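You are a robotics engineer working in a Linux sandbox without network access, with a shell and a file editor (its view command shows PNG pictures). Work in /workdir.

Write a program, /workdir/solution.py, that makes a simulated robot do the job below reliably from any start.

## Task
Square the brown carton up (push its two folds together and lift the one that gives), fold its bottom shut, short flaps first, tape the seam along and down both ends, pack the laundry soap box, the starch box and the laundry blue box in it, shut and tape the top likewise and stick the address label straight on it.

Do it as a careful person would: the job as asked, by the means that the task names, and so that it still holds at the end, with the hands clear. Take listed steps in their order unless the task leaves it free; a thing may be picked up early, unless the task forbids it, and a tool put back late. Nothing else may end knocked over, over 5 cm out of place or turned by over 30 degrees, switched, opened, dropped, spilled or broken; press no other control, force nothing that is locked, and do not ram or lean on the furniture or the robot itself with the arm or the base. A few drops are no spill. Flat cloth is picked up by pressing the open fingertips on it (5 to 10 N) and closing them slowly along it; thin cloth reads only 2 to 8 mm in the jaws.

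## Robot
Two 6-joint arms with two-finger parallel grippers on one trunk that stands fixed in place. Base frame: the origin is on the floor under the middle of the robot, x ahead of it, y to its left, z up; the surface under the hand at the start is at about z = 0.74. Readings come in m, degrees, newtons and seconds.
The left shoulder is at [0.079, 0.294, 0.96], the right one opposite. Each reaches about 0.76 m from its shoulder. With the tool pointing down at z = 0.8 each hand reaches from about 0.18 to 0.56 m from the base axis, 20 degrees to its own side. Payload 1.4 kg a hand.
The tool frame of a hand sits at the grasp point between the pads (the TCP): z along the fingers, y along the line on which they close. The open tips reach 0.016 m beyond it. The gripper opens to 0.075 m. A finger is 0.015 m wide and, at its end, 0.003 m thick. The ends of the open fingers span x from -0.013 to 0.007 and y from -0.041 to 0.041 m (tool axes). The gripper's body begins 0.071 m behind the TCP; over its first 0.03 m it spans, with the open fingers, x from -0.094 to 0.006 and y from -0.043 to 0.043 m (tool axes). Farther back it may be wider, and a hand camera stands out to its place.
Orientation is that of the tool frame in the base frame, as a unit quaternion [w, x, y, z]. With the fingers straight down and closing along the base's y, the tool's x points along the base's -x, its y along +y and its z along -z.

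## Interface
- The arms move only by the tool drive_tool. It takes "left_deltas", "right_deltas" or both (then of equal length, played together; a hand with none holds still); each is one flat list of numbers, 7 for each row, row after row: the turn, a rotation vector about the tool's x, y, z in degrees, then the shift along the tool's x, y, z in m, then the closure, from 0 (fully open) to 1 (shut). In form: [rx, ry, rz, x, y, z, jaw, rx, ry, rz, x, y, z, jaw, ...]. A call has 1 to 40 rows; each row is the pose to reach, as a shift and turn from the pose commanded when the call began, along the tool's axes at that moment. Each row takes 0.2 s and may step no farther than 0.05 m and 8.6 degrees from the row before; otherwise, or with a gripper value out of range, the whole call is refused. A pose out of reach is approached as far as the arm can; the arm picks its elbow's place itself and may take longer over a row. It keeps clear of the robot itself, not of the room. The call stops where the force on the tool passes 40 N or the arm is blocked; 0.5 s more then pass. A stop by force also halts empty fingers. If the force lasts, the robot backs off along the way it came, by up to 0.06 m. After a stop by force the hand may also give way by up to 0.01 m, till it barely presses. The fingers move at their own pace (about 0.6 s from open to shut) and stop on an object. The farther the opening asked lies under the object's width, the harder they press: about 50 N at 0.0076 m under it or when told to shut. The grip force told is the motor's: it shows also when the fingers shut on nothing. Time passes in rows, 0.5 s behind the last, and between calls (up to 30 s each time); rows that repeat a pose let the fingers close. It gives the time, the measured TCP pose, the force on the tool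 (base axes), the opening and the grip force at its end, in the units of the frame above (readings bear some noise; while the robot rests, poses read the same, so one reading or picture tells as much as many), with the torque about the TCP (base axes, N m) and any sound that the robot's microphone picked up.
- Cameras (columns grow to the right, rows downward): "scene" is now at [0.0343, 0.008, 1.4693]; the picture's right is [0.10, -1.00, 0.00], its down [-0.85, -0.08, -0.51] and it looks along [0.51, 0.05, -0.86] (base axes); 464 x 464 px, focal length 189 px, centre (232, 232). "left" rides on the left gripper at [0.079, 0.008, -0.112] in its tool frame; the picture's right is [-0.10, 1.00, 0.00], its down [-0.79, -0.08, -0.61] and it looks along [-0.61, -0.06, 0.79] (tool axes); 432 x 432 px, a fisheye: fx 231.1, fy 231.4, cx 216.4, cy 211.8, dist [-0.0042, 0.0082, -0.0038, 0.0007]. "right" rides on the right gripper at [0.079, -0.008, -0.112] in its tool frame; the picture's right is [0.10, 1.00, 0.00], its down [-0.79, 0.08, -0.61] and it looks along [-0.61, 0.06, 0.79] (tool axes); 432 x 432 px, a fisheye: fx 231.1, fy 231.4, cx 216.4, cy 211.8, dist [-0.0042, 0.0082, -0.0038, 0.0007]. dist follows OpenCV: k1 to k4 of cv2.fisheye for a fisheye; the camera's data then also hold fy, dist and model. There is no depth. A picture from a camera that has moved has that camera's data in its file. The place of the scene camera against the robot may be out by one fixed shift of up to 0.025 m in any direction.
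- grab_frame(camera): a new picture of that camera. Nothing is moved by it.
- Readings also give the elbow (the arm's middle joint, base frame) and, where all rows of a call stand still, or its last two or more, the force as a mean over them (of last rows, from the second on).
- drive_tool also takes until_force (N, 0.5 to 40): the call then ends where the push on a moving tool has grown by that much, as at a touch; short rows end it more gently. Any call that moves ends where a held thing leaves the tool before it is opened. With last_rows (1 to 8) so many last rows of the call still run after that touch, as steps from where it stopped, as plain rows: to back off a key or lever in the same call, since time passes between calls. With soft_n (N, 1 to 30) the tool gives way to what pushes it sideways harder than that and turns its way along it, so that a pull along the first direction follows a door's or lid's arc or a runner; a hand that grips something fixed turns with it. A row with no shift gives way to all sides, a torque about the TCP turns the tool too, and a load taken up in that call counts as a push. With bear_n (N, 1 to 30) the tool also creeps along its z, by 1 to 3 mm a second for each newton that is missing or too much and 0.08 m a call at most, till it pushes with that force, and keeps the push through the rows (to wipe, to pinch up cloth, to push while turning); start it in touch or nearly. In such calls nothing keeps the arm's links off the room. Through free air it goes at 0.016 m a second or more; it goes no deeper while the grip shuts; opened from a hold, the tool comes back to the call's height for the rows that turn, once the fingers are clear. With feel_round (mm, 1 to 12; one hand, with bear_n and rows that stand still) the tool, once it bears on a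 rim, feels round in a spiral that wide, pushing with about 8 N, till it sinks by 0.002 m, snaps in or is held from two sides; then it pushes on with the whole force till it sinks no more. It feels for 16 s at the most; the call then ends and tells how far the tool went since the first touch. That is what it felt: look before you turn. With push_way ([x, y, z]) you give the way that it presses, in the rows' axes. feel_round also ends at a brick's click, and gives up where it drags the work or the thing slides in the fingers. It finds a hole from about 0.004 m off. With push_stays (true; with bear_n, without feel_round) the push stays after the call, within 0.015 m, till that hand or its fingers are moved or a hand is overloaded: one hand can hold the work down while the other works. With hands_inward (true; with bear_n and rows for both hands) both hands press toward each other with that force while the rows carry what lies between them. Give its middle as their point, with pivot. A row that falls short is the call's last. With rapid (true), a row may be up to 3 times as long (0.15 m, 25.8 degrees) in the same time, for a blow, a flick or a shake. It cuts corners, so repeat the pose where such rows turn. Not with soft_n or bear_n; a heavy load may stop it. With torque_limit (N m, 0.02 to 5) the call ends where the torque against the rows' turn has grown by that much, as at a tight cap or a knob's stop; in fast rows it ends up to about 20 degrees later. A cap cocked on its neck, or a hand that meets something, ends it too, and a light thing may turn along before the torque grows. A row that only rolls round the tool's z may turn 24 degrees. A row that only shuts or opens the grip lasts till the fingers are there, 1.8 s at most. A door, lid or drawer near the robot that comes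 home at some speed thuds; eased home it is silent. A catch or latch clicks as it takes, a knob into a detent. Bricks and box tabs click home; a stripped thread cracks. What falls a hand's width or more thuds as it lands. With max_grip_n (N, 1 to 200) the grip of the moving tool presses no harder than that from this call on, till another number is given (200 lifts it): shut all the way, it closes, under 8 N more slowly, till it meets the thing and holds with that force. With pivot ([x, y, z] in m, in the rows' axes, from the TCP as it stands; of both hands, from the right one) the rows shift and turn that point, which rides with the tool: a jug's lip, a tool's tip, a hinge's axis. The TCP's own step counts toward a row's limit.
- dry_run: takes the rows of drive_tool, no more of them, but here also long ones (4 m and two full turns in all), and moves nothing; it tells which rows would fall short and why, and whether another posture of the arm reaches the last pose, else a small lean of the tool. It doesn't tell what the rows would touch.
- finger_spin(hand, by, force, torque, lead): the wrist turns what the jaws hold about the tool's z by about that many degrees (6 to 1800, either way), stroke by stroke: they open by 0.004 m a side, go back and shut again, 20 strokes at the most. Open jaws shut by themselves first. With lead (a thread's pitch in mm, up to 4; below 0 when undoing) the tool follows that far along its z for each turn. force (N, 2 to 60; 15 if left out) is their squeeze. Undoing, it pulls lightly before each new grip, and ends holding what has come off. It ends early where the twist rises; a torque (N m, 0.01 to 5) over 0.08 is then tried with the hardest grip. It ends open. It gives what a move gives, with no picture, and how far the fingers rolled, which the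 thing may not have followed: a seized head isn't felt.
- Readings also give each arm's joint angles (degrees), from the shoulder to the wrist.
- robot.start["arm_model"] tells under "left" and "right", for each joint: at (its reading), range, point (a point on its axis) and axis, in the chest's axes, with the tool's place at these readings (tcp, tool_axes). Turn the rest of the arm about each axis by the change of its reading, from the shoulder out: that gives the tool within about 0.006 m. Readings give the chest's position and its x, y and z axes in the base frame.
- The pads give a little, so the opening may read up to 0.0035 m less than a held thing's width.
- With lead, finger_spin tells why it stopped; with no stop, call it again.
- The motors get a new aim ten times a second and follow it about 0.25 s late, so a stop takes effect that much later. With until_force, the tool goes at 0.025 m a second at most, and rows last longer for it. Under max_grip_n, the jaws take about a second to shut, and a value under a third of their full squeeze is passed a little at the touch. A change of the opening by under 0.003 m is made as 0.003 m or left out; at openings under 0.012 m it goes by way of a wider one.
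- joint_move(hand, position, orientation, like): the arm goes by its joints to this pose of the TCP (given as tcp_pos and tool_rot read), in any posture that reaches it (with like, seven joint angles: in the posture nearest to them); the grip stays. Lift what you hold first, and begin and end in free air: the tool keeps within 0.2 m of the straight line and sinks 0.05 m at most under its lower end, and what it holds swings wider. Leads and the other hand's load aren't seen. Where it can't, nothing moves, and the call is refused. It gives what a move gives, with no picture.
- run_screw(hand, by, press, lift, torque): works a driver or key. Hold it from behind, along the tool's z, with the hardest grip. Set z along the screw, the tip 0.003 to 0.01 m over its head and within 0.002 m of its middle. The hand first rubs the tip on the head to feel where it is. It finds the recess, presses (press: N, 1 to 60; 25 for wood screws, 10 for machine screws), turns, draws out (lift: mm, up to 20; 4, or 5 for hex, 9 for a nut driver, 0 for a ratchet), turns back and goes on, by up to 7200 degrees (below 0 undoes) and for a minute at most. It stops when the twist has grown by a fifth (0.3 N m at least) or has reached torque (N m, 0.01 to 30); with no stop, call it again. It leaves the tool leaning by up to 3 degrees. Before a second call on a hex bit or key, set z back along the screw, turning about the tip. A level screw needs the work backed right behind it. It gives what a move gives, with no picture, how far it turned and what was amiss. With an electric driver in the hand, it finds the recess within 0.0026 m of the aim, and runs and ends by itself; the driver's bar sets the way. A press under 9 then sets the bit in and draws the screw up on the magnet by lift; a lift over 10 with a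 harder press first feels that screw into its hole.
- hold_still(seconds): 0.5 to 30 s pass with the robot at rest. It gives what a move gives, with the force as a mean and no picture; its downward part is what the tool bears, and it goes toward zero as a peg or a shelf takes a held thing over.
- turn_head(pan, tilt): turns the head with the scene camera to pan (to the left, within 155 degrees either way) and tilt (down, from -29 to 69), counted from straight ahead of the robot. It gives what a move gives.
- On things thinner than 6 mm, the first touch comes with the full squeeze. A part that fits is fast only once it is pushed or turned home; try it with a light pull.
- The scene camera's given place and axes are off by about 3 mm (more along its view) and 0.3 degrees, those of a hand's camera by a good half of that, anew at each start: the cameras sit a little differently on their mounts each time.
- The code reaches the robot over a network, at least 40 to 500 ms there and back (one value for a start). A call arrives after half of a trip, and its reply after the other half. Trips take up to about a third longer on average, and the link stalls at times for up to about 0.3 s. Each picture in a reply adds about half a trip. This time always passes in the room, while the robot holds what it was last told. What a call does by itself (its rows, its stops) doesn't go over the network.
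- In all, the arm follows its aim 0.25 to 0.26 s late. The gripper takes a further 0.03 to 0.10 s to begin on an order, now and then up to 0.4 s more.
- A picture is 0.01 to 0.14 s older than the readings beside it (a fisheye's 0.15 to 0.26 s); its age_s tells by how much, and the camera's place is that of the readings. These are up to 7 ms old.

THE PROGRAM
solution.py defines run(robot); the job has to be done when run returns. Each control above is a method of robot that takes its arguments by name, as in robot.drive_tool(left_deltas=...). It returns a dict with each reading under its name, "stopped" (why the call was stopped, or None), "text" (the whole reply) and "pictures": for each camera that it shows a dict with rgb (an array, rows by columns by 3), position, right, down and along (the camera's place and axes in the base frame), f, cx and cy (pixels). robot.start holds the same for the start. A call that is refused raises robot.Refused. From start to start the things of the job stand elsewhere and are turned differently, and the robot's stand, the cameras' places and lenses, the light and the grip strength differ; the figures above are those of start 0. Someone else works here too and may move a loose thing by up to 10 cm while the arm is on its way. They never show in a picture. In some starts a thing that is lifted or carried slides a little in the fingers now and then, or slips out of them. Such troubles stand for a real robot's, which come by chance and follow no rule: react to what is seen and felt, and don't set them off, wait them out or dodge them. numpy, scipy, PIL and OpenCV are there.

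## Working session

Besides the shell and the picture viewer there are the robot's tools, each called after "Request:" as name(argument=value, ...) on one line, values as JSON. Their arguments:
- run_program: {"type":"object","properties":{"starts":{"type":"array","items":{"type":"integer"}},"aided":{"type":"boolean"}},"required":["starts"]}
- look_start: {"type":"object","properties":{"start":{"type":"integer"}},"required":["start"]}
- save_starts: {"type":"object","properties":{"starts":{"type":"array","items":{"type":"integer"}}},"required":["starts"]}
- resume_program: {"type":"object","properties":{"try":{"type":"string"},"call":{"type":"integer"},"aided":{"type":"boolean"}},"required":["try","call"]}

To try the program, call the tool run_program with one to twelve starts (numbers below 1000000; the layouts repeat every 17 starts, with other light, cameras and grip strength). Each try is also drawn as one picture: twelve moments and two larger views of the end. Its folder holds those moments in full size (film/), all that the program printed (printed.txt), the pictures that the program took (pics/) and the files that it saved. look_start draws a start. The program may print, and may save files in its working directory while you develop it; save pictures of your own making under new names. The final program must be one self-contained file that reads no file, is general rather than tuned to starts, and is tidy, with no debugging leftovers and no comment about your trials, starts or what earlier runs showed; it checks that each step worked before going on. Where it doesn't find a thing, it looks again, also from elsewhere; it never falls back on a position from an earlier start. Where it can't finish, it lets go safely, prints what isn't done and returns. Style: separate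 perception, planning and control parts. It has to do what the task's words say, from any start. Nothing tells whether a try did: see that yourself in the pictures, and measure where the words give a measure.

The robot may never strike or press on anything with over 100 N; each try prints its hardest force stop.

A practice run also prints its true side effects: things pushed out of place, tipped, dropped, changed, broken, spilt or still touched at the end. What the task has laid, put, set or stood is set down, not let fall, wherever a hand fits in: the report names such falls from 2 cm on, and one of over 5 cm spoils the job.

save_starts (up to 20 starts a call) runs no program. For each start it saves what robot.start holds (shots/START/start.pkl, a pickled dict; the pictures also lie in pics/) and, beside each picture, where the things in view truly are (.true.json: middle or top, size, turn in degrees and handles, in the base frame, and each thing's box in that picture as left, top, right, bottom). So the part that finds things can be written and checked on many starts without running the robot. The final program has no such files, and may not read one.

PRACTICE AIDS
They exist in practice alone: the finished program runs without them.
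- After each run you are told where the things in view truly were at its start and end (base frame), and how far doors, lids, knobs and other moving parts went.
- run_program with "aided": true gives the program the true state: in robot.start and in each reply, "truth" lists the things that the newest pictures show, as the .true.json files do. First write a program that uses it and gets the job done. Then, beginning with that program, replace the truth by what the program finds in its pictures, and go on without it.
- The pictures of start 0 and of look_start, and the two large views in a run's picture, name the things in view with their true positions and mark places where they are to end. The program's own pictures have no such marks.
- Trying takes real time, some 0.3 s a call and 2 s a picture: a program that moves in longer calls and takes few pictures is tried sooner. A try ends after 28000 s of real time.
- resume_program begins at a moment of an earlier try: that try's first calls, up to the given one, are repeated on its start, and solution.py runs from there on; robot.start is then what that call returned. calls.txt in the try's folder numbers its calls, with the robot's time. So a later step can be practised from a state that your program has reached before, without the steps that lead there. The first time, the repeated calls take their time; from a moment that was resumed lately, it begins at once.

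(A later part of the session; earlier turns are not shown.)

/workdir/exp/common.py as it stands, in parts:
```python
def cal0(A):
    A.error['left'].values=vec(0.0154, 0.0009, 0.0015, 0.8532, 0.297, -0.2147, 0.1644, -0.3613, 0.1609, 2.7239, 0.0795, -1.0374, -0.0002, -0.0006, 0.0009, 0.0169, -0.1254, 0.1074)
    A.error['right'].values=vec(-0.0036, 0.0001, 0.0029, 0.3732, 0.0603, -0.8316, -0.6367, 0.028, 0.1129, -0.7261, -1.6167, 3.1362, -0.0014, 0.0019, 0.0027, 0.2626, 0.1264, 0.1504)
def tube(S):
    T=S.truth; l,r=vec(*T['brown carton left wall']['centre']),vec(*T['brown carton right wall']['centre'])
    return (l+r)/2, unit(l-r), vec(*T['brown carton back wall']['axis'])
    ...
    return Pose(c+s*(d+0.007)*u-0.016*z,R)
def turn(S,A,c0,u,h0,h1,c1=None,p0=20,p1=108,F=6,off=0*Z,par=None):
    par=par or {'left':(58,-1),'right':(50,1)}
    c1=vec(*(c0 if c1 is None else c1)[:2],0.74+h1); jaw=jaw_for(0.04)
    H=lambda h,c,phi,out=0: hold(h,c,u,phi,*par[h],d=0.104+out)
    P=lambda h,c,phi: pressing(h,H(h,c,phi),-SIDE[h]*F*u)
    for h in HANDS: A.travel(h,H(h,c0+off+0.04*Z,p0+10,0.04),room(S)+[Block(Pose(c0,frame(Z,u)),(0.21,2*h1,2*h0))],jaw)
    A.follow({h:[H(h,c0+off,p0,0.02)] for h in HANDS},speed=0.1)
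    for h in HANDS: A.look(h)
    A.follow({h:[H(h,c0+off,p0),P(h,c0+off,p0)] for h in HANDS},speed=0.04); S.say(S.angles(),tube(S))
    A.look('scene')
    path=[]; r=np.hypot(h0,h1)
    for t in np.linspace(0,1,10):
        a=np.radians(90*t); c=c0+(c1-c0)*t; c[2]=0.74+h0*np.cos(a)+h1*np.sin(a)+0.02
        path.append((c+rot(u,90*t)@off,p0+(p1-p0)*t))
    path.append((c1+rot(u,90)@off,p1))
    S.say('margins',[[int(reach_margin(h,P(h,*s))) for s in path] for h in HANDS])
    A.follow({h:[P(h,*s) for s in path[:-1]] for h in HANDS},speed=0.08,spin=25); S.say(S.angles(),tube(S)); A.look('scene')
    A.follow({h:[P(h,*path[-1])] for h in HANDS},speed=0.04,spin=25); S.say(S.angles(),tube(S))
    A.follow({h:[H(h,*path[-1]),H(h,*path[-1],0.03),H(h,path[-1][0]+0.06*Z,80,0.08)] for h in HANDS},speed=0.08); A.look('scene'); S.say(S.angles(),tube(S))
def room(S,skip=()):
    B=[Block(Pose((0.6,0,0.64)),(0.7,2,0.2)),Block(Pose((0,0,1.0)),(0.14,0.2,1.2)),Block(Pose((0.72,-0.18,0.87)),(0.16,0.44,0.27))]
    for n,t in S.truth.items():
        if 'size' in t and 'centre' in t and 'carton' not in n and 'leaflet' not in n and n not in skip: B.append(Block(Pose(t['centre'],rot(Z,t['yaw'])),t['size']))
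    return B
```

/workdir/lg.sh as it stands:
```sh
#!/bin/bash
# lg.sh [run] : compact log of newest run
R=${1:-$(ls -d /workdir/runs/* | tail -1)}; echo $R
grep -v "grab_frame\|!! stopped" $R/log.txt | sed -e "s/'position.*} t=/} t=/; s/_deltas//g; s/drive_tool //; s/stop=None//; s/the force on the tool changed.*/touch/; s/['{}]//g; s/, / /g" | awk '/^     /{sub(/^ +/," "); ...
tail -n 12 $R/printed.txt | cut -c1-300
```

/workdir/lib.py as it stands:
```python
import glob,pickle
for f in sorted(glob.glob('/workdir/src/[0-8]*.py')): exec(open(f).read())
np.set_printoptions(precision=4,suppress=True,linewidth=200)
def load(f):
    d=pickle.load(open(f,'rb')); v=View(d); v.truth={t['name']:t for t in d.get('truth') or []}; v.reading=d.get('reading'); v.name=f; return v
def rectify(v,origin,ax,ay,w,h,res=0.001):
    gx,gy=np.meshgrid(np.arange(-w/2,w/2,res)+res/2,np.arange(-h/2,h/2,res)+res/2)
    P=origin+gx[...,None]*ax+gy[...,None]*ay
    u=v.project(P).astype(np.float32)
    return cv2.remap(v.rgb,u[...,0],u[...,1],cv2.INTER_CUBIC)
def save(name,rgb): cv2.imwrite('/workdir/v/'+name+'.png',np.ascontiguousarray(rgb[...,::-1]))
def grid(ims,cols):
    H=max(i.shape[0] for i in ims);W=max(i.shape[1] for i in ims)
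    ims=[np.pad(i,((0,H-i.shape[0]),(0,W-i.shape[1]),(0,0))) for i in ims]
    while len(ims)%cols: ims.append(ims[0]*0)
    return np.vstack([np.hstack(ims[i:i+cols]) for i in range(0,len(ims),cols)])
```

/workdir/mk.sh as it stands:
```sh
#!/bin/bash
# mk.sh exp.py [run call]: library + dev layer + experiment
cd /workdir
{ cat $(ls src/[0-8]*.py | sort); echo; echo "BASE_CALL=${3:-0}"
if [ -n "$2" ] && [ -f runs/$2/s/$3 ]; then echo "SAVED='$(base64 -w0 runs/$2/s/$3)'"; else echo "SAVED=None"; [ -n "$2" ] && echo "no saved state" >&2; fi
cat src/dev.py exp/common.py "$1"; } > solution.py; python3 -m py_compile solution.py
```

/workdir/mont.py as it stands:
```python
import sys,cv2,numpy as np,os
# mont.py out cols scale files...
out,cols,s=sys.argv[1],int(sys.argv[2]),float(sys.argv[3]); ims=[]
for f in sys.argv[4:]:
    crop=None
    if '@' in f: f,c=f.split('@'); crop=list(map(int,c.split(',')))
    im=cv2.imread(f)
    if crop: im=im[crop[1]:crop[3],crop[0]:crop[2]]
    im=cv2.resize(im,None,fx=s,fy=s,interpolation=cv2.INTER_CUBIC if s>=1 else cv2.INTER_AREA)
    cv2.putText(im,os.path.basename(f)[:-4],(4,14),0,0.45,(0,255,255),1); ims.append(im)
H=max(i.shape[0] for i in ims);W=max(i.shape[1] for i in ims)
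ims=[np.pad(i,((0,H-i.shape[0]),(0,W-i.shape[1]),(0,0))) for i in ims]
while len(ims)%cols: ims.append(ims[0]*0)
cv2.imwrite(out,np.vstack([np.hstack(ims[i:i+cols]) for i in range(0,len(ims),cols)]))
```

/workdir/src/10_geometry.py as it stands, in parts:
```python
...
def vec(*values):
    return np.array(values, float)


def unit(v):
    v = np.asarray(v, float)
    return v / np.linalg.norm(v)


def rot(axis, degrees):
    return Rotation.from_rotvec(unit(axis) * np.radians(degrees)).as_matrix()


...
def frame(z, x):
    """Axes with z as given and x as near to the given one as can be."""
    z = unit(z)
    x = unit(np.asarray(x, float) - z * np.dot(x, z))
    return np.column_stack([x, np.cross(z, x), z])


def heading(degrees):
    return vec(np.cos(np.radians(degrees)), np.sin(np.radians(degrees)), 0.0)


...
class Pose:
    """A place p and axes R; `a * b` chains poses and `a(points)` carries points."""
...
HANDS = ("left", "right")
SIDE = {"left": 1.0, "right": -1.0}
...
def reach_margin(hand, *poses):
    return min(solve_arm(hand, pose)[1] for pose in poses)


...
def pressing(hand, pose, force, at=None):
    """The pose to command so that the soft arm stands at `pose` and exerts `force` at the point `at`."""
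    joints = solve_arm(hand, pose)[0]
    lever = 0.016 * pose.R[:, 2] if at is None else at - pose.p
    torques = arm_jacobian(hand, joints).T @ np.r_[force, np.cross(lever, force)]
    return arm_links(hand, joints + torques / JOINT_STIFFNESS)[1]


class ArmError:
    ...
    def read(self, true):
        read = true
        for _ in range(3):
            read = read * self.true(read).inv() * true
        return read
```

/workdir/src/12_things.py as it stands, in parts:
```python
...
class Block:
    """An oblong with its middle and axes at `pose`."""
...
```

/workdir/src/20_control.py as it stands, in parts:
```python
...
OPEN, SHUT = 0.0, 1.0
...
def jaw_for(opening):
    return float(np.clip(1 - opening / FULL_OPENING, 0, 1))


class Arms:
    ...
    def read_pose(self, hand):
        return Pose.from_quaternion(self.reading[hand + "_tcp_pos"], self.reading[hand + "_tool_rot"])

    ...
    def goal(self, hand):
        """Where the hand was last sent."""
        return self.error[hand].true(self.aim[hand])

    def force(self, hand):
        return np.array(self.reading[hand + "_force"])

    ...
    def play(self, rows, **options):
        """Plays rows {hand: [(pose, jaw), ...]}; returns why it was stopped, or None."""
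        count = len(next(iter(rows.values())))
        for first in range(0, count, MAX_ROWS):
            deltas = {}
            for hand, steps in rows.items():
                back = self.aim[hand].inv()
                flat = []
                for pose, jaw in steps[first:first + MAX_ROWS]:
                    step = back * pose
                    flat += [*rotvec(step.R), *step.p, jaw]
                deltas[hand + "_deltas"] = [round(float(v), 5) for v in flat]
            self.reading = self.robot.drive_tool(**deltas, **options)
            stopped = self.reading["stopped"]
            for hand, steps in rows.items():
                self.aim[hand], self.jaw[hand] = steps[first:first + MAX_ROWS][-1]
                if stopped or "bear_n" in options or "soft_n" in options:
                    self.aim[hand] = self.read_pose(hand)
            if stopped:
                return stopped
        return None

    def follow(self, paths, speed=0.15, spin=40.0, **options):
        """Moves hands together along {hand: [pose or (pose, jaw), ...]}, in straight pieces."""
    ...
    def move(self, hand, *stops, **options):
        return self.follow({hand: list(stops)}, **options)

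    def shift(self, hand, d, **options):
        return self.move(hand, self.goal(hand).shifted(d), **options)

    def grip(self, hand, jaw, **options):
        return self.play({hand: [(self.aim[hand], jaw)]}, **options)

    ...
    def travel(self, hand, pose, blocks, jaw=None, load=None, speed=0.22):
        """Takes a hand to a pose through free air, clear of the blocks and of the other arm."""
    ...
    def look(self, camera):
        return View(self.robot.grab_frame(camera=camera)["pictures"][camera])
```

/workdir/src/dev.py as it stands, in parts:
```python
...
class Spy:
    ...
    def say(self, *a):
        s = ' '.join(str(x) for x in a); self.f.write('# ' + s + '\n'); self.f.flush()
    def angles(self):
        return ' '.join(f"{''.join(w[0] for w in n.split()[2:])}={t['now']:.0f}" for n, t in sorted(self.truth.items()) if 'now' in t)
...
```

View /workdir/v/a.png

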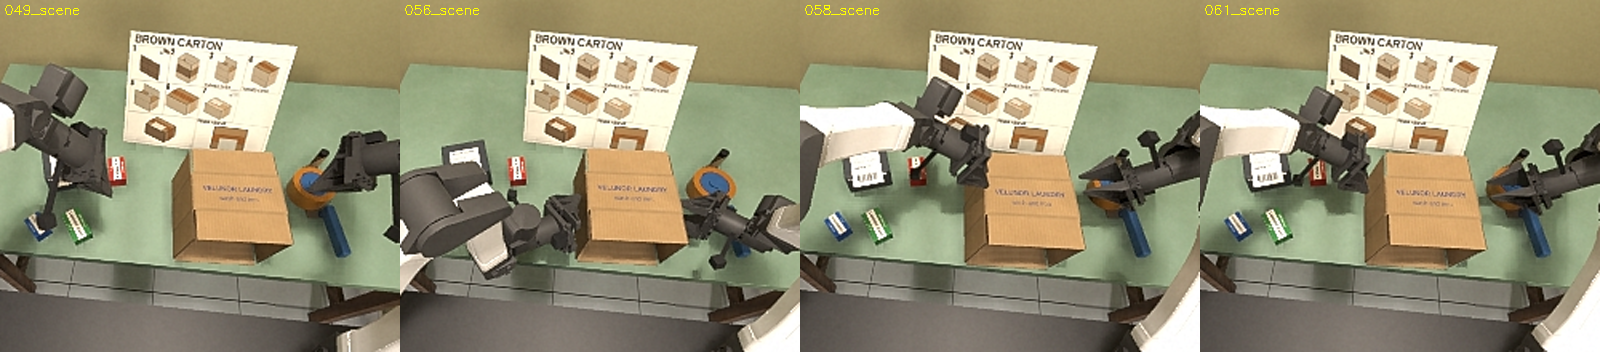

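```bash
cd /workdir; W=700 ./lg.sh runs/014_start0 | grep "^4[5-9]\|^5[0-2]\|^60"
```

```text
45 right: 2 t=50.1  R p=[0.3973 -0.2805 0.8925] F=[1.2 -1.1 4.3] o=0.0
46 left: 19 t=54.7  L p=[0.3388 0.0709 0.9746] F=[0.7 -0.3 -1.4] o=0.0
47 right: 11 t=57.6  R p=[0.3951 -0.1864 0.853] F=[-0.1 -3.6 8.5] o=0.0
48 right: 19 t=62.2  R p=[0.4003 -0.3371 0.9456] F=[-2.8 1.4 -0.4] o=0.0
50 left: 17 t=66.7  L p=[0.3944 -0.0299 0.8791] F=[-0.4 -0.4 3.0] o=0.0403
51 right: 10 t=69.7  R p=[0.4154 -0.3458 0.8597] F=[-1.2 2.7 1.7] o=0.0403
52 left: 3 right: 3 t=71.0  L p=[0.3947 -0.0465 0.8439] F=[-0.7 0.7 1.8] o=0.0403 R p=[0.4152 -0.3261 0.8162] F=[-0.3 -0.4 1.1] o=0.0403 !! left hand out of reach approached as far as the arm can: row 3 (row 3: joint 4 at its end (1 is at the shoulder); short by 0.006 m and 1.0 degrees)
60 left: 9 right: 9 t=81.6  L p=[0.4258 -0.039 0.8918] F=[4.3 -2.4 -1.1] o=0.0403 R p=[0.4358 -0.3288 0.8855] F=[-0.2 0.6 0.1] o=0.0403 !! right hand out of reach approached as far as the arm can: row 3 (row 3: joint 4 at its end (1 is at the shoulder); short by 0.005 m and 0.0 degrees)
```

```bash
cd /workdir; cat > t5.py <<'EOF'
from lib import *
def hold(h,c,yaw,phi,a,cam):
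    f=heading(yaw); u=np.cross(Z,f); s=SIDE[h]
    d=np.cos(np.radians(phi))*f-np.sin(np.radians(phi))*Z
    z=np.cos(np.radians(a))*d-s*np.sin(np.radians(a))*u
    R=frame(z,-cam*s*u)
    return Pose(c+s*0.111*u-0.016*z,R)
for yaw in (-20,0,20):
 for c in ((0.38,-0.1),(0.38,-0.2),(0.46,-0.1),(0.46,-0.2),(0.46,-0.28),(0.53,-0.2)):
  out=[]
  for h in HANDS:
    for cam in (1,-1):
        lo=(999,0); hi=(-999,0)
        for a in ((35,45,55,65) if cam==1 else (55,65)):
            ok=[phi for phi in range(-30,150,3) if reach_margin(h,hold(h,vec(*c,0.82),yaw,phi,a,cam))>5]
            if ok and min(ok)<lo[0]: lo=(min(ok),a)
            ok=[phi for phi in range(-30,150,3) if reach_margin(h,hold(h,vec(*c,0.85),yaw,phi,a,cam))>5]
            if ok and max(ok)>hi[0]: hi=(max(ok),a)
        out.append(f"{h[0]}{cam:+d} {lo[0]:4d}@{lo[1]}..{hi[0]:4d}@{hi[1]}")
  print(yaw,c,' | '.join(out))
EOF
python3 t5.py
```

```text
-20 (0.38, -0.1) l+1    6@65.. 114@65 | l-1   18@65.. 108@55 | r+1   42@55.. 147@45 | r-1   63@55.. 147@65
-20 (0.38, -0.2) l+1    0@65.. 126@65 | l-1   15@55.. 111@65 | r+1   18@55.. 135@65 | r-1   45@55.. 123@55
-20 (0.46, -0.1) l+1   -6@65..  90@35 | l-1    6@65..  90@55 | r+1   33@35.. 147@65 | r-1   36@55.. 144@65
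-20 (0.46, -0.2) l+1  -21@65..  84@55 | l-1    0@65..  84@55 | r+1   12@65.. 126@65 | r-1   24@65.. 117@55
-20 (0.46, -0.28) l+1  -30@55..  72@45 | l-1  -15@65..  75@65 | r+1    9@55.. 111@35 | r-1   15@55.. 102@55
-20 (0.53, -0.2) l+1  -24@45..  63@35 | l-1  -18@65..  66@55 | r+1    9@65.. 117@55 | r-1   21@65.. 111@55
0 (0.38, -0.1) l+1   30@35.. 141@45 | l-1   33@55.. 147@65 | r+1    9@65.. 123@45 | r-1   15@65.. 117@55
0 (0.38, -0.2) l+1   18@35..  33@45 | l-1   24@55.. 147@55 | r+1    6@45.. 111@35 | r-1  999@0..-999@0
0 (0.46, -0.1) l+1   15@65.. 135@55 | l-1   24@55.. 138@65 | r+1    6@65.. 111@45 | r-1   15@65.. 105@55
0 (0.46, -0.2) l+1    6@65..  39@45 | l-1   15@55.. 144@65 | r+1    6@45..  99@35 | r-1    6@55..   6@55
0 (0.46, -0.28) l+1  -12@65..  33@45 | l-1    0@55.. 129@65 | r+1    6@35..  90@35 | r-1  999@0..-999@0
0 (0.53, -0.2) l+1  -18@65..  45@35 | l-1    3@55.. 108@65 | r+1    0@55..  90@35 | r-1    6@55..  15@55
20 (0.38, -0.1) l+1  999@0..-999@0 | l-1   33@55.. 147@55 | r+1    6@45.. 102@35 | r-1  999@0..-999@0
20 (0.38, -0.2) l+1   12@35..  18@45 | l-1   18@55.. 147@55 | r+1    9@35..  93@35 | r-1  999@0..-999@0
20 (0.46, -0.1) l+1  999@0..  27@45 | l-1   27@55.. 147@55 | r+1    3@45..  87@35 | r-1  999@0..-999@0
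20 (0.46, -0.2) l+1   12@35..  24@55 | l-1   12@55.. 147@55 | r+1    3@35..  78@35 | r-1  999@0..-999@0
20 (0.46, -0.28) l+1    0@35..  24@65 | l-1   -3@55.. 147@55 | r+1    9@35..  63@35 | r-1  999@0..-999@0
20 (0.53, -0.2) l+1    6@35..  27@55 | l-1    6@55.. 147@55 | r+1    0@35..  57@35 | r-1  999@0..-999@0
```

```bash
cd /workdir; python3 - <<'EOF'
s=open('/workdir/src/20_control.py').read()
s=s.replace('''stopped = self.reading["stopped"]
''','''stopped = self.reading["stopped"] or ("out of reach" if "out of reach" in self.reading["text"] else None)
''')
s=s.replace('''    def force(self''','''    def rest(self, hand):
        """In free air: counts further moves from where the hand has come to rest."""
        self.aim[hand] = self.read_pose(hand)

    def force(self''')
open('/workdir/src/20_control.py','w').write(s)
s=open('/workdir/exp/common.py').read()
i=s.index('def turn('); j=s.index('def room(')
s=s[:i]+'''def turn(S,A,c0,u,h0,h1,c1=None,F=7,off=0*Z,par=None,opening=0.055):
    par=par or {'left':(58,-1,35),'right':(45,1,10)}
    c1=vec(*(c0 if c1 is None else c1)[:2],0.74+h1); jaw=jaw_for(opening)
    H=lambda h,c,phi,out=0: hold(h,c,u,phi+par[h][2],*par[h][:2],d=0.104+out)
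    P=lambda h,c,phi: pressing(h,H(h,c,phi),-SIDE[h]*F*u)
    path=[]
    for t in np.linspace(0,1,10):
        a=np.radians(90*t); c=c0+(c1-c0)*t; c[2]=0.74+h0*np.cos(a)+h1*np.sin(a)+0.02
        path.append((c+rot(u,90*t)@off,90*t))
    path.append((c1+rot(u,90)@off,90))
    S.say('margins',[[int(reach_margin(h,P(h,*s))) for s in path] for h in HANDS])
    for h in HANDS: A.travel(h,H(h,c0+off,0,0.025),room(S)+[Block(Pose(c0,frame(Z,u)),(0.21,2*h1,2*h0))],jaw); A.rest(h)
    for h in HANDS: A.look(h)
    A.follow({h:[H(h,c0+off,0),P(h,c0+off,0)] for h in HANDS},speed=0.04); S.say(S.angles(),tube(S))
    A.look('scene')
    A.follow({h:[P(h,*s) for s in path[:-1]] for h in HANDS},speed=0.08,spin=25); A.look('scene'); S.say(S.angles(),tube(S))
    A.follow({h:[P(h,*path[-1])] for h in HANDS},speed=0.04,spin=25); S.say(S.angles(),tube(S))
    A.follow({h:[H(h,*path[-1]),H(h,*path[-1],0.025),H(h,path[-1][0]+0.04*Z,70,0.05)] for h in HANDS},speed=0.08); A.look('scene'); S.say(S.angles(),tube(S))
'''+s[j:]
open('/workdir/exp/common.py','w').write(s)
EOF
cat > exp/e12.py <<'EOF'
def main(S,A,K):
    cal0(A); A.look('scene'); A.look('left'); A.look('right')
    c,u,ax=tube(S); u=unit(u*[1,1,0])
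    turn(S,A,c,u,0.074,0.120,c1=vec(0.40,-0.16),off=0.005*Z)
EOF
./mk.sh exp/e12.py 014_start0 49
```

```text
(no output)
```

Request:
resume_program(try="014_start0", call=49, aided=true)

```text
start 0: the program ran to its end; ended at 86 s after 14 calls; force stops 0; side effects: none; picture: runs/015_start0/film.png
truly, at the start (base frame, m): brown carton middle [0.445, -0.088, 0.742], turned -88.0 degrees; laundry soap box middle [0.358, 0.17, 0.755], turned -145.0 degrees; brown carton inside top [0.403, -0.09, 0.813], turned -88.0 degrees; starch box middle [0.535, 0.088, 0.758], turned -168.0 degrees; laundry blue box middle [0.346, 0.267, 0.757], turned 44.0 degrees; address label middle [0.499, 0.217, 0.815], turned -71.0 degrees; brown carton left bottom flap middle [0.364, -0.061, 0.748], turned to 0.0 degrees (shut 90.0, open 0.0); label feeder middle [0.523, 0.225, 0.777], turned -71.0 degrees; brown carton front bottom flap middle [0.361, -0.092, 0.742], turned to 0.0 degrees (shut 90.0, open 0.0); brown carton left wall middle [0.444, -0.058, 0.748], turned to 2.0 degrees (shut 90.0, open 0.0); brown carton back bottom flap middle [0.366, -0.231, 0.751], turned to 0.0 degrees (shut 90.0, open 0.0); brown carton back wall middle [0.45, -0.228, 0.751], turned to 178.0 degrees (shut 90.0, open 0.0); brown carton left top flap middle [0.524, -0.055, 0.748], turned to 0.0 degrees (shut 90.0, open 0.0); brown carton front top flap middle [0.529, -0.085, 0.742], turned to 0.0 degrees (shut 90.0, open 0.0); brown carton back top flap middle [0.534, -0.225, 0.751], turned to 0.0 degrees (shut 90.0, open 0.0)
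truly, at the end (base frame, m): brown carton middle [0.41, -0.128, 0.742], turned -81.0 degrees; laundry soap box middle [0.358, 0.17, 0.755], turned -145.0 degrees; brown carton inside top [0.368, -0.134, 0.813], turned -81.0 degrees; starch box middle [0.535, 0.088, 0.758], turned -168.0 degrees; laundry blue box middle [0.346, 0.267, 0.757], turned 44.0 degrees; address label middle [0.499, 0.217, 0.815], turned -71.0 degrees; brown carton right wall middle [0.431, -0.271, 0.797], turned to 51.5 degrees (shut 90.0, open 0.0); brown carton back wall middle [0.423, -0.214, 0.855], turned to 128.5 degrees (shut 90.0, open 0.0); brown carton left wall middle [0.401, -0.07, 0.8], turned to 51.5 degrees (shut 90.0, open 0.0); brown carton right bottom flap middle [0.352, -0.283, 0.797], turned to -0.0 degrees (shut 90.0, open 0.0); brown carton back bottom flap middle [0.34, -0.226, 0.855], turned to 0.0 degrees (shut 90.0, open 0.0); brown carton left top flap middle [0.48, -0.059, 0.8], turned to 0.0 degrees (shut 90.0, open 0.0); brown carton left bottom flap middle [0.322, -0.082, 0.8], turned to 0.0 degrees (shut 90.0, open 0.0); brown carton right top flap middle [0.51, -0.259, 0.797], turned to -0.0 degrees (shut 90.0, open 0.0); brown carton back top flap middle [0.506, -0.201, 0.855], turned to 0.0 degrees (shut 90.0, open 0.0); blue tape gun middle [0.489, -0.453, 0.769], turned 5.0 degrees
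truly, parts that move: brown carton left bottom flap turns from 90 (shut) to 0 (open) degrees: 0 at the start, 0 to 0 on the way, 0 at the end; brown carton front bottom flap turns from 90 (shut) to 0 (open) degrees: 0 at the start, 0 to 0.6 on the way, 0.6 at the end; brown carton left wall turns from 90 (shut) to 0 (open) degrees: 2 at the start, 2 to 135 on the way, 51.5 at the end; brown carton back bottom flap turns from 90 (shut) to 0 (open) degrees: 0 at the start, 0 to 0 on the way, 0 at the end; brown carton back wall turns from 90 (shut) to 0 (open) degrees: 178 at the start, 45 to 178 on the way, 128.5 at the end; brown carton left top flap turns from 90 (shut) to 0 (open) degrees: 0 at the start, 0 to 0 on the way, 0 at the end; brown carton front top flap turns from 90 (shut) to 0 (open) degrees: 0 at the start, 0 to 1.3 on the way, 1.3 at the end; brown carton back top flap turns from 90 (shut) to 0 (open) degrees: 0 at the start, 0 to 0 on the way, 0 at the end
```

```bash
cd /workdir; ./lg.sh; R=$(ls -d runs/* | tail -1); python3 mont.py v/a.png 4 1.6 $(for f in $R/k/*scene.png; do echo $f@150,110,400,330; done)
```

```text
/workdir/runs/015_start0

# margins [[23 38 48 54 50 45 39 34 28 23 23] [8 13 18 23 28 33 31 22 14 7 10]]
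53 left: 22 t=68.9  L p=[0.3981 -0.0455 0.836] F=[-0.1 1.0 2.1] o=0.0553
54 right: 10 t=71.7  R p=[0.4195 -0.331 0.8099] F=[-0.3 0.2 1.8] o=0.0549
57 left: 7 right: 7 t=74.7  L p=[0.3897 -0.0765 0.8416] F=[-0.4 3.1 -2.0] o=0.0553 R p=[0.4099 -0.3035 0.8118] F=[1.0 -3.4 0.1] o=0.0549
# bbf=0 btf=0 bw=95 fbf=0 ftf=0 lbf=0 ltf=0 lw=85 rbf=-0 rtf=-0 rw=85 (array([ 0.42   -0.188   0.8185]) array([-0.1082  0.9931 -0.0442]) array([-0.99 -0.11  0.01]))
59 left: 27 right: 27 t=81.2  L p=[0.4002 -0.0463 0.899] F=[-3.6 1.0 -0.4] o=0.0553 R p=[0.4046 -0.2684 0.9004] F=[-3.5 0.6 0.7] o=0.0549
# bbf=0 btf=0 bw=108 fbf=1 ftf=1 lbf=0 ltf=0 lw=72 rbf=-0 rtf=-0 rw=72 (array([ 0.413  -0.149   0.8105]) array([-0.1469  0.9891  0.0049]) array([-0.99 -0.15  0.  ]))
61 left: 3 right: 3 t=82.9  L p=[0.3999 -0.0466 0.8789] F=[-0.3 -0.2 2.0] o=0.0553 R p=[0.4031 -0.2674 0.8829] F=[0.1 -0.6 1.7] o=0.0549
# bbf=0 btf=0 bw=124 fbf=1 ftf=1 lbf=0 ltf=0 lw=56 rbf=-0 rtf=-0 rw=56 (array([ 0.416  -0.1665  0.802 ]) array([-0.1476  0.989   0.0098]) array([-0.99 -0.15  0.  ]))
62 left: 7 right: 7 t=85.0  L p=[0.3921 0.0115 0.9122] F=[3.9 -0.9 -0.4] o=0.0553 R p=[0.4027 -0.3264 0.9082] F=[2.9 -2.2 -0.7] o=0.0549
# bbf=0 btf=0 bw=128 fbf=1 ftf=1 lbf=0 ltf=0 lw=52 rbf=-0 rtf=-0 rw=52 (array([ 0.416  -0.1705  0.7985]) array([-0.1476  0.9889  0.0148]) array([-0.99 -0.15  0.  ]))
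```

View /workdir/v/a.png

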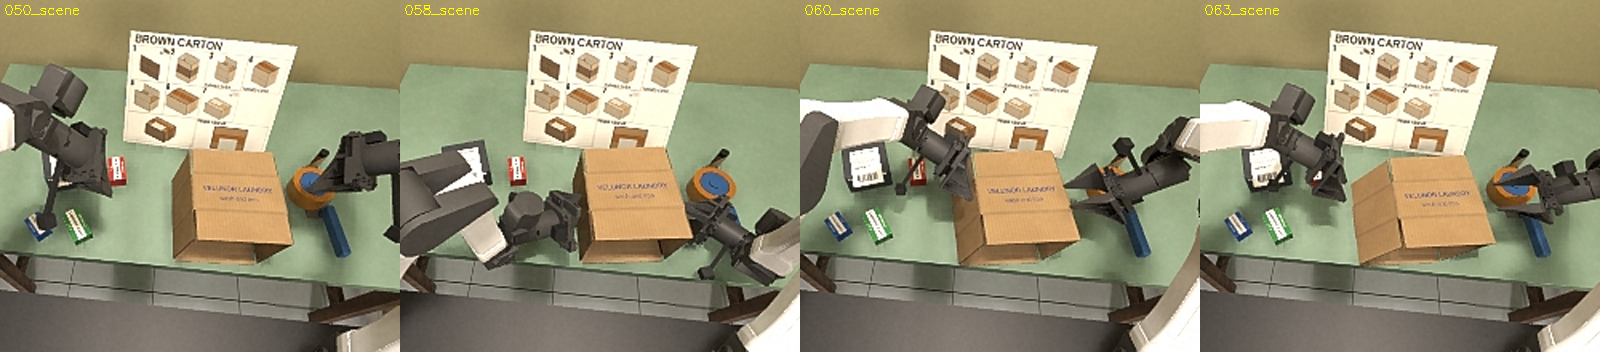

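```bash
cd /workdir; cat >> exp/common.py <<'EOF'
def pinch_turn(S,A,h,hinge,u,h1,c1,b0=20,b1=10,cam=1,skew=0):
    f=unit(np.cross(u,Z))
    def H(at,phi,back=0):
        d=np.cos(np.radians(phi))*f-np.sin(np.radians(phi))*Z
        R=frame(d,cam*u); R=rot(R[:,1],skew)@R
        return Pose(at-0.042*d-back*R[:,2],R)
    path=[]; end=vec(*c1[:2],0)+0.072*f
    for t in np.linspace(0,1,10):
        a=np.radians(90*t); p=hinge+(end-hinge)*t; p[2]=0.74+0.146*np.cos(a)+(h1+0.048)*np.sin(a)+0.025*min(1,4*t)
        path.append(H(p,90*t+b0+(b1-b0)*t))
    end[2]=0.74+h1+0.048; down=H(end,90)
    S.say('margins',[int(reach_margin(h,p)) for p in [H(hinge,b0,0.05)]+path+[down]])
    A.travel(h,H(hinge,b0,0.06),room(S)+[Block(Pose(hinge+0.048*f-0.072*Z,frame(Z,u)),(0.25,0.24,0.15))],jaw_for(0.06)); A.rest(h); A.look(h)
    A.move(h,H(hinge,b0),speed=0.08); A.grip(h,SHUT); S.say(S.angles()); A.look('scene')
    A.move(h,*path,speed=0.1,spin=30); A.look('scene'); S.say(S.angles(),tube(S))
    A.move(h,down,speed=0.04); A.grip(h,jaw_for(0.04)); A.shift(h,0.06*Z); A.look('scene'); S.say(S.angles(),tube(S))
EOF
cat > exp/e12.py <<'EOF'
def main(S,A,K):
    cal0(A); A.look('scene')
    t=S.truth['brown carton back bottom flap']; u=-vec(*t['axis']); u=unit(u*np.sign(u[1]))
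    for cam in (1,-1): 
        R=frame(vec(0.94,0,-0.34),cam*u); S.say(cam,[int(reach_margin('right',Pose(vec(*t['pivot'])-0.042*R[:,2],rot(R[:,1],k)@R))) for k in (-30,-15,0,15,30)])
    pinch_turn(S,A,'right',vec(*t['pivot']),u,0.12,vec(0.40,-0.18),b0=25,cam=1)
EOF
./mk.sh exp/e12.py 014_start0 49
```

```text
(no output)
```

Request:
resume_program(try="014_start0", call=49, aided=true)

```text
start 0: the program crashed; ended at 63 s after 1 calls; force stops 0; side effects: none; picture: runs/016_start0/film.png
truly, at the start (base frame, m): brown carton middle [0.445, -0.088, 0.742], turned -88.0 degrees; laundry soap box middle [0.358, 0.17, 0.755], turned -145.0 degrees; brown carton inside top [0.403, -0.09, 0.813], turned -88.0 degrees; starch box middle [0.535, 0.088, 0.758], turned -168.0 degrees; laundry blue box middle [0.346, 0.267, 0.757], turned 44.0 degrees; address label middle [0.499, 0.217, 0.815], turned -71.0 degrees; brown carton left bottom flap middle [0.364, -0.061, 0.748], turned to 0.0 degrees (shut 90.0, open 0.0); label feeder middle [0.523, 0.225, 0.777], turned -71.0 degrees; brown carton front bottom flap middle [0.361, -0.092, 0.742], turned to 0.0 degrees (shut 90.0, open 0.0); brown carton left wall middle [0.444, -0.058, 0.748], turned to 2.0 degrees (shut 90.0, open 0.0); brown carton back bottom flap middle [0.366, -0.231, 0.751], turned to 0.0 degrees (shut 90.0, open 0.0); brown carton back wall middle [0.45, -0.228, 0.751], turned to 178.0 degrees (shut 90.0, open 0.0); brown carton left top flap middle [0.524, -0.055, 0.748], turned to 0.0 degrees (shut 90.0, open 0.0); brown carton front top flap middle [0.529, -0.085, 0.742], turned to 0.0 degrees (shut 90.0, open 0.0); brown carton back top flap middle [0.534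, -0.225, 0.751], turned to 0.0 degrees (shut 90.0, open 0.0)
truly, at the end (base frame, m): brown carton middle [0.418, -0.176, 0.742], turned -88.0 degrees; laundry soap box middle [0.358, 0.17, 0.755], turned -145.0 degrees; starch box middle [0.535, 0.088, 0.758], turned -168.0 degrees; laundry blue box middle [0.346, 0.267, 0.757], turned 44.0 degrees; address label middle [0.499, 0.217, 0.815], turned -71.0 degrees; brown carton right wall middle [0.423, -0.292, 0.812], turned to 78.4 degrees (shut 90.0, open 0.0); brown carton back wall middle [0.419, -0.204, 0.883], turned to 101.6 degrees (shut 90.0, open 0.0); brown carton right bottom flap middle [0.343, -0.295, 0.812], turned to -0.0 degrees (shut 90.0, open 0.0); brown carton back bottom flap middle [0.336, -0.208, 0.883], turned to 0.0 degrees (shut 90.0, open 0.0); brown carton right top flap middle [0.503, -0.289, 0.812], turned to -0.0 degrees (shut 90.0, open 0.0); brown carton back top flap middle [0.503, -0.201, 0.883], turned to 0.0 degrees (shut 90.0, open 0.0); brown carton left bottom flap middle [0.335, -0.092, 0.813], turned to 0.0 degrees (shut 90.0, open 0.0); brown carton left wall middle [0.415, -0.089, 0.813], turned to 78.4 degrees (shut 90.0, open 0.0); blue tape gun middle [0.489, -0.453, 0.769], turned 5.0 degrees; brown carton front bottom flap middle [0.334, -0.18, 0.742], turned to 0.1 degrees (shut 90.0, open 0.0); brown carton left top flap middle [0.494, -0.085, 0.813], turned to 0.0 degrees (shut 90.0, open 0.0)
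truly, parts that move: brown carton left bottom flap turns from 90 (shut) to 0 (open) degrees: 0 at the start, 0 to 0 on the way, 0 at the end; brown carton front bottom flap turns from 90 (shut) to 0 (open) degrees: 0 at the start, 0 to 0.1 on the way, 0.1 at the end; brown carton left wall turns from 90 (shut) to 0 (open) degrees: 2 at the start, 2 to 78.4 on the way, 78.4 at the end; brown carton back bottom flap turns from 90 (shut) to 0 (open) degrees: 0 at the start, 0 to 0 on the way, 0 at the end; brown carton back wall turns from 90 (shut) to 0 (open) degrees: 178 at the start, 101.6 to 178 on the way, 101.6 at the end; brown carton left top flap turns from 90 (shut) to 0 (open) degrees: 0 at the start, 0 to 0 on the way, 0 at the end; brown carton front top flap turns from 90 (shut) to 0 (open) degrees: 0 at the start, 0 to 0 on the way, 0 at the end; brown carton back top flap turns from 90 (shut) to 0 (open) degrees: 0 at the start, 0 to 0 on the way, 0 at the end
Traceback (most recent call last):
  File "solution.py", line 575, in run
    try: main(S, A, S.keep)
         ~~~~^^^^^^^^^^^^^^
  File "solution.py", line 633, in main
    pinch_turn(S,A,'right',vec(*t['pivot']),u,0.12,vec(0.40,-0.18),b0=25,cam=1)
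    ~~~~~~~~~~^^^^^^^^^^^^^^^^^^^^^^^^^^^^^^^^^^^^^^^^^^^^^^^^^^^^^^^^^^^^^^^^^
  File "solution.py", line 624, in pinch_turn
    A.travel(h,H(hinge,b0,0.06),room(S)+[Block(Pose(hinge+0.048*f-0.072*Z,frame(Z,u)),(0.25,0.24,0.15))],jaw_for(0.06)); A.rest(h); A.look(h)
    ~~~~~~~~^^^^^^^^^^^^^^^^^^^^^^^^^^^^^^^^^^^^^^^^^^^^^^^^^^^^^^^^^^^^^^^^^^^^^^^^^^^^^^^^^^^^^^^^^^^^^^^^^^^^^^^^^^^
  File "solution.py", line 421, in travel
    raise StepFailed(f"the {hand} hand finds no clear way")
<run_path>.StepFailed: the right hand finds no clear way
```

```bash
cd /workdir; ./lg.sh; R=$(ls -d runs/* | tail -1); python3 mont.py v/a.png 4 1.6 $(for f in $R/k/*scene.png; do echo $f@150,110,400,330; done)
```

```text
/workdir/runs/016_start0

# 1 [-24 -3 -9 -9 -2]
# -1 [-10 -5 3 16 15]
# margins [-4 -4 13 19 18 18 18 18 7 -4 -23 8]
  File "solution.py", line 575, in run
    try: main(S, A, S.keep)
         ~~~~^^^^^^^^^^^^^^
  File "solution.py", line 633, in main
    pinch_turn(S,A,'right',vec(*t['pivot']),u,0.12,vec(0.40,-0.18),b0=25,cam=1)
    ~~~~~~~~~~^^^^^^^^^^^^^^^^^^^^^^^^^^^^^^^^^^^^^^^^^^^^^^^^^^^^^^^^^^^^^^^^^
  File "solution.py", line 624, in pinch_turn
    A.travel(h,H(hinge,b0,0.06),room(S)+[Block(Pose(hinge+0.048*f-0.072*Z,frame(Z,u)),(0.25,0.24,0.15))],jaw_for(0.06)); A.rest(h); A.look(h)
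    ~~~~~~~~^^^^^^^^^^^^^^^^^^^^^^^^^^^^^^^^^^^^^^^^^^^^^^^^^^^^^^^^^^^^^^^^^^^^^^^^^^^^^^^^^^^^^^^^^^^^^^^^^^^^^^^^^^^
  File "solution.py", line 421, in travel
    raise StepFailed(f"the {hand} hand finds no clear way")
<run_path>.StepFailed: the right hand finds no clear way
```

View /workdir/v/a.png

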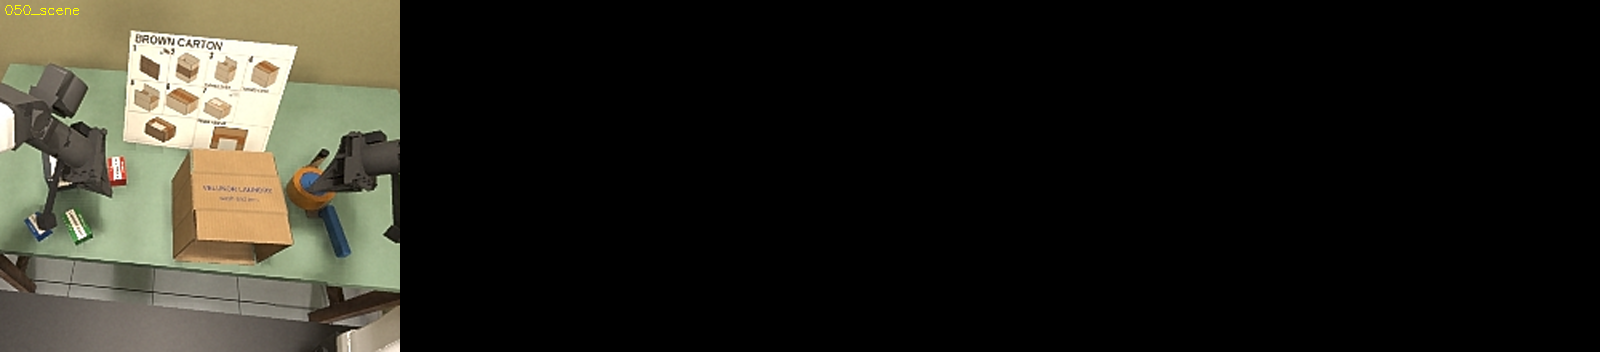

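```bash
cd /workdir; cat > t5.py <<'EOF'
from lib import *
import itertools
def poses(c0,c1,yaw,h1,b0,b1,cam,skew,skew1):
    f=heading(yaw); u=np.cross(Z,f); hinge=vec(*c0,0.884)-0.048*f
    def H(at,phi,sk,back=0):
        d=np.cos(np.radians(phi))*f-np.sin(np.radians(phi))*Z
        R=frame(d,cam*u); R=rot(R[:,1],sk)@R
        return Pose(at-0.042*d-back*R[:,2],R)
    path=[H(hinge,b0,skew,0.05)]; end=vec(*c1[:2],0)+0.072*f
    for t in (0,0.5,0.8,1):
        a=np.radians(90*t); p=hinge+(end-hinge)*t; p[2]=0.74+0.146*np.cos(a)+(h1+0.048)*np.sin(a)+0.02*min(1,4*t)
        path.append(H(p,90*t+b0+(b1-b0)*t,skew))
    return path
for c0,c1 in (((0.42,-0.2),(0.38,-0.2)),((0.42,-0.2),(0.42,-0.2)),((0.5,-0.2),(0.48,-0.2)),((0.38,-0.1),(0.36,-0.1)),((0.46,-0.1),(0.42,-0.1))):
  for h in HANDS:
    res=[]
    for yaw,b0,b1,cam,skew in itertools.product((0,),(10,25),(-15,0),(1,-1),(-45,-30,-15,0,15,30,45)):
        res.append((int(reach_margin(h,*poses(c0,c1,yaw,0.12,b0,b1,cam,skew,skew))),yaw,b0,b1,cam,skew))
    res.sort(reverse=True); print(c0,c1,h,res[:3],[r for r in res if r[3]==0][:1])
EOF
python3 t5.py
```

```text
(0.42, -0.2) (0.38, -0.2) left [(3, 0, 25, -15, 1, -45), (3, 0, 10, -15, 1, -45), (-18, 0, 25, -15, -1, 45)] [(-23, 0, 25, 0, -1, 45)]
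(0.42, -0.2) (0.38, -0.2) right [(20, 0, 25, -15, -1, 15), (10, 0, 25, -15, -1, 30), (9, 0, 10, -15, -1, 15)] [(8, 0, 25, 0, 1, 45)]
(0.42, -0.2) (0.42, -0.2) left [(-15, 0, 25, -15, -1, 30), (-15, 0, 10, -15, -1, 30), (-16, 0, 25, -15, -1, 45)] [(-20, 0, 25, 0, -1, 45)]
(0.42, -0.2) (0.42, -0.2) right [(17, 0, 25, -15, -1, 15), (9, 0, 10, -15, -1, 15), (8, 0, 25, 0, 1, 45)] [(8, 0, 25, 0, 1, 45)]
(0.5, -0.2) (0.48, -0.2) left [(-19, 0, 25, -15, -1, 45), (-19, 0, 10, -15, -1, 45), (-50, 0, 25, -15, -1, 30)] [(-58, 0, 25, 0, -1, 45)]
(0.5, -0.2) (0.48, -0.2) right [(22, 0, 25, -15, 1, 45), (14, 0, 25, -15, -1, 0), (11, 0, 25, -15, 1, 30)] [(-4, 0, 25, 0, 1, 45)]
(0.38, -0.1) (0.36, -0.1) left [(34, 0, 25, -15, 1, -30), (27, 0, 25, 0, 1, -45), (27, 0, 25, -15, 1, -45)] [(27, 0, 25, 0, 1, -45)]
(0.38, -0.1) (0.36, -0.1) right [(23, 0, 25, -15, -1, 0), (13, 0, 25, -15, -1, -15), (11, 0, 25, 0, -1, -15)] [(11, 0, 25, 0, -1, -15)]
(0.46, -0.1) (0.42, -0.1) left [(33, 0, 25, -15, 1, -45), (6, 0, 10, -15, 1, -45), (-3, 0, 25, -15, 1, -30)] [(-8, 0, 10, 0, -1, 30)]
(0.46, -0.1) (0.42, -0.1) right [(16, 0, 25, -15, -1, 0), (16, 0, 10, -15, -1, 0), (15, 0, 25, -15, -1, -15)] [(7, 0, 25, 0, 1, 45)]
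```

```bash
cd /workdir; python3 - <<'EOF'
s=open('/workdir/exp/common.py').read()
i=s.index('def pinch_turn(')
s=s[:i]+'''def pinch_turn(S,A,h,hinge,u,h1,c1,b0=25,b1=-10):
    f=unit(np.cross(u,Z)); edge=vec(*c1[:2],0.74)-0.074*f
    def plan(cam,skew):
        def H(at,phi,back=0):
            d=np.cos(np.radians(phi))*f-np.sin(np.radians(phi))*Z
            R=frame(d,cam*u); R=rot(R[:,1],skew)@R
            return Pose(at-0.042*d-back*R[:,2],R)
        roll=lambda psi: edge+rot(u,psi)@(-(h1+0.048)*f+0.146*Z)
        return [H(hinge,b0,0.05),H(hinge,b0),H((hinge+roll(50))/2+0.025*Z,25+b0*0.8),H(roll(50)+0.012*Z,50+b0*0.5)]+[H(roll(p),p+b) for p,b in ((55,8),(65,2),(75,b1/2),(83,b1),(90,b1))]
    path=max((plan(c,k) for c in (1,-1) for k in (-30,-15,0,15,30)),key=lambda p:reach_margin(h,*p))
    S.say('margins',[int(reach_margin(h,p)) for p in path])
    A.travel(h,path[0],room(S)+[Block(Pose(hinge+0.048*f-0.072*Z,frame(Z,u)),(0.25,0.24,0.15))],jaw_for(0.06)); A.rest(h); A.look(h)
    A.move(h,path[1],speed=0.08); A.grip(h,SHUT); S.say(S.angles()); A.look('scene')
    A.move(h,*path[2:4],speed=0.1,spin=30); A.look('scene'); S.say(S.angles(),tube(S))
    A.move(h,*path[4:],speed=0.08); A.look('scene'); S.say(S.angles(),tube(S))
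    A.grip(h,jaw_for(0.05)); A.move(h,A.goal(h)*Pose(-0.05*Z)); A.look('scene'); S.say(S.angles(),tube(S))
'''
open('/workdir/exp/common.py','w').write(s)
EOF
cat > exp/e12.py <<'EOF'
def main(S,A,K):
    cal0(A); A.look('scene')
    t=S.truth['brown carton back bottom flap']; u=-vec(*t['axis']); u=unit(u*np.sign(u[1]))
    pinch_turn(S,A,'right',vec(*t['pivot']),u,0.12,vec(0.41,-0.18))
EOF
./mk.sh exp/e12.py 014_start0 49
```

```text
(no output)
```

Request:
resume_program(try="014_start0", call=49, aided=true)

```text
start 0: the program ran to its end; ended at 81 s after 13 calls; force stops 0; side effects: none; picture: runs/017_start0/film.png
truly, at the start (base frame, m): brown carton middle [0.445, -0.088, 0.742], turned -88.0 degrees; laundry soap box middle [0.358, 0.17, 0.755], turned -145.0 degrees; brown carton inside top [0.403, -0.09, 0.813], turned -88.0 degrees; starch box middle [0.535, 0.088, 0.758], turned -168.0 degrees; laundry blue box middle [0.346, 0.267, 0.757], turned 44.0 degrees; address label middle [0.499, 0.217, 0.815], turned -71.0 degrees; brown carton left bottom flap middle [0.364, -0.061, 0.748], turned to 0.0 degrees (shut 90.0, open 0.0); label feeder middle [0.523, 0.225, 0.777], turned -71.0 degrees; brown carton front bottom flap middle [0.361, -0.092, 0.742], turned to 0.0 degrees (shut 90.0, open 0.0); brown carton left wall middle [0.444, -0.058, 0.748], turned to 2.0 degrees (shut 90.0, open 0.0); brown carton back bottom flap middle [0.366, -0.231, 0.751], turned to 0.0 degrees (shut 90.0, open 0.0); brown carton back wall middle [0.45, -0.228, 0.751], turned to 178.0 degrees (shut 90.0, open 0.0); brown carton left top flap middle [0.524, -0.055, 0.748], turned to 0.0 degrees (shut 90.0, open 0.0); brown carton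 front top flap middle [0.529, -0.085, 0.742], turned to 0.0 degrees (shut 90.0, open 0.0); brown carton back top flap middle [0.534, -0.225, 0.751], turned to 0.0 degrees (shut 90.0, open 0.0)
truly, at the end (base frame, m): brown carton middle [0.336, -0.14, 0.859], turned -89.0 degrees; laundry soap box middle [0.358, 0.17, 0.755], turned -145.0 degrees; brown carton inside top [0.408, -0.139, 0.901], turned -89.0 degrees; starch box middle [0.535, 0.088, 0.758], turned -168.0 degrees; laundry blue box middle [0.346, 0.267, 0.757], turned 44.0 degrees; address label middle [0.499, 0.217, 0.815], turned -71.0 degrees; brown carton back bottom flap middle [0.474, -0.18, 0.943], turned to 0.8 degrees (shut 90.0, open 0.0); brown carton right bottom flap middle [0.406, -0.263, 0.939], turned to -1.5 degrees (shut 90.0, open 0.0); brown carton left bottom flap middle [0.404, -0.058, 0.939], turned to -0.1 degrees (shut 90.0, open 0.0); brown carton back wall middle [0.474, -0.18, 0.859], turned to 107.6 degrees (shut 90.0, open 0.0); brown carton front bottom flap middle [0.336, -0.14, 0.943], turned to 0.1 degrees (shut 90.0, open 0.0); brown carton right wall middle [0.407, -0.262, 0.859], turned to 72.4 degrees (shut 90.0, open 0.0); brown carton left wall middle [0.404, -0.058, 0.859], turned to 72.4 degrees (shut 90.0, open 0.0); brown carton back top flap middle [0.474, -0.18, 0.775], turned to -0.1 degrees (shut 90.0, open 0.0); brown carton left top flap middle [0.404, -0.058, 0.779], turned to 0.0 degrees (shut 90.0, open 0.0); brown carton right top flap middle [0.406, -0.262, 0.779], turned to -0.3 degrees (shut 90.0, open 0.0)
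truly, parts that move: brown carton left bottom flap turns from 90 (shut) to 0 (open) degrees: 0 at the start, -0.1 to 0 on the way, -0.1 at the end; brown carton front bottom flap turns from 90 (shut) to 0 (open) degrees: 0 at the start, 0 to 0.1 on the way, 0.1 at the end; brown carton left wall turns from 90 (shut) to 0 (open) degrees: 2 at the start, 2 to 78.4 on the way, 72.4 at the end; brown carton back bottom flap turns from 90 (shut) to 0 (open) degrees: 0 at the start, -18.2 to 14.1 on the way, 0.8 at the end; brown carton back wall turns from 90 (shut) to 0 (open) degrees: 178 at the start, 101.6 to 178 on the way, 107.6 at the end; brown carton left top flap turns from 90 (shut) to 0 (open) degrees: 0 at the start, 0 to 0 on the way, 0 at the end; brown carton front top flap turns from 90 (shut) to 0 (open) degrees: 0 at the start, 0 to 3.3 on the way, 0.8 at the end; brown carton back top flap turns from 90 (shut) to 0 (open) degrees: 0 at the start, -0.1 to 9.9 on the way, -0.1 at the end
```

```bash
cd /workdir; cat > sc.sh <<'EOF'
#!/bin/bash
# sc.sh [cols] : montage of the newest run's scene pictures
cd /workdir; R=$(ls -d runs/* | tail -1); python3 mont.py v/a.png ${1:-4} ${2:-1.5} $(for f in $R/k/*scene.png; do echo $f@${C:-140,80,400,330}; done)
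EOF
chmod +x sc.sh; ./lg.sh; ./sc.sh 5 1.2
```

```text
/workdir/runs/017_start0

# margins [21 17 45 22 26 25 24 23 13]
51 right: 20 t=67.8  R p=[0.2896 -0.1928 0.9274] F=[-0.6 -0.2 0.4] o=0.0602
53 right: 4 t=69.7  R p=[0.3317 -0.2065 0.9082] F=[-0.6 0.1 0.3] o=0.0602
54 right: 1 t=71.2  R p=[0.3329 -0.2074 0.9112] F=[-0.8 -1.3 1.4] o=0.0028
# bbf=-18 btf=0 bw=107 fbf=0 ftf=3 lbf=0 ltf=0 lw=73 rbf=-0 rtf=-0 rw=73
56 right: 7 t=73.8  R p=[0.3233 -0.1815 1.018] F=[-1.8 -1.5 -2.5] o=0.0024
# bbf=-6 btf=0 bw=109 fbf=0 ftf=1 lbf=0 ltf=0 lw=71 rbf=-0 rtf=-0 rw=71 (array([ 0.316 -0.165  0.882]) array([-0.0392  0.9992  0.    ]) array([-0.57 -0.02  0.82]))
58 right: 13 t=77.5  R p=[0.4791 -0.1724 0.9653] F=[-4.8 0.6 12.6] o=0.0028
# bbf=14 btf=10 bw=108 fbf=0 ftf=0 lbf=0 ltf=0 lw=72 rbf=-2 rtf=-0 rw=72 (array([ 0.416  -0.1595  0.86  ]) array([-0.0295  0.9996  0.    ]) array([0.03 0.   1.  ]))
60 right: 1 t=79.2  R p=[0.4778 -0.1723 0.955] F=[1.8 1.4 0.9] o=0.0504
61 right: 2 t=80.3  R p=[0.468 -0.1606 1.0016] F=[-2.6 -1.8 -1.6] o=0.0504
# bbf=1 btf=-0 bw=108 fbf=0 ftf=1 lbf=-0 ltf=0 lw=72 rbf=-2 rtf=-0 rw=72 (array([ 0.4055 -0.16    0.859 ]) array([-0.0147  0.9999  0.    ]) array([0. 0. 1.]))
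```

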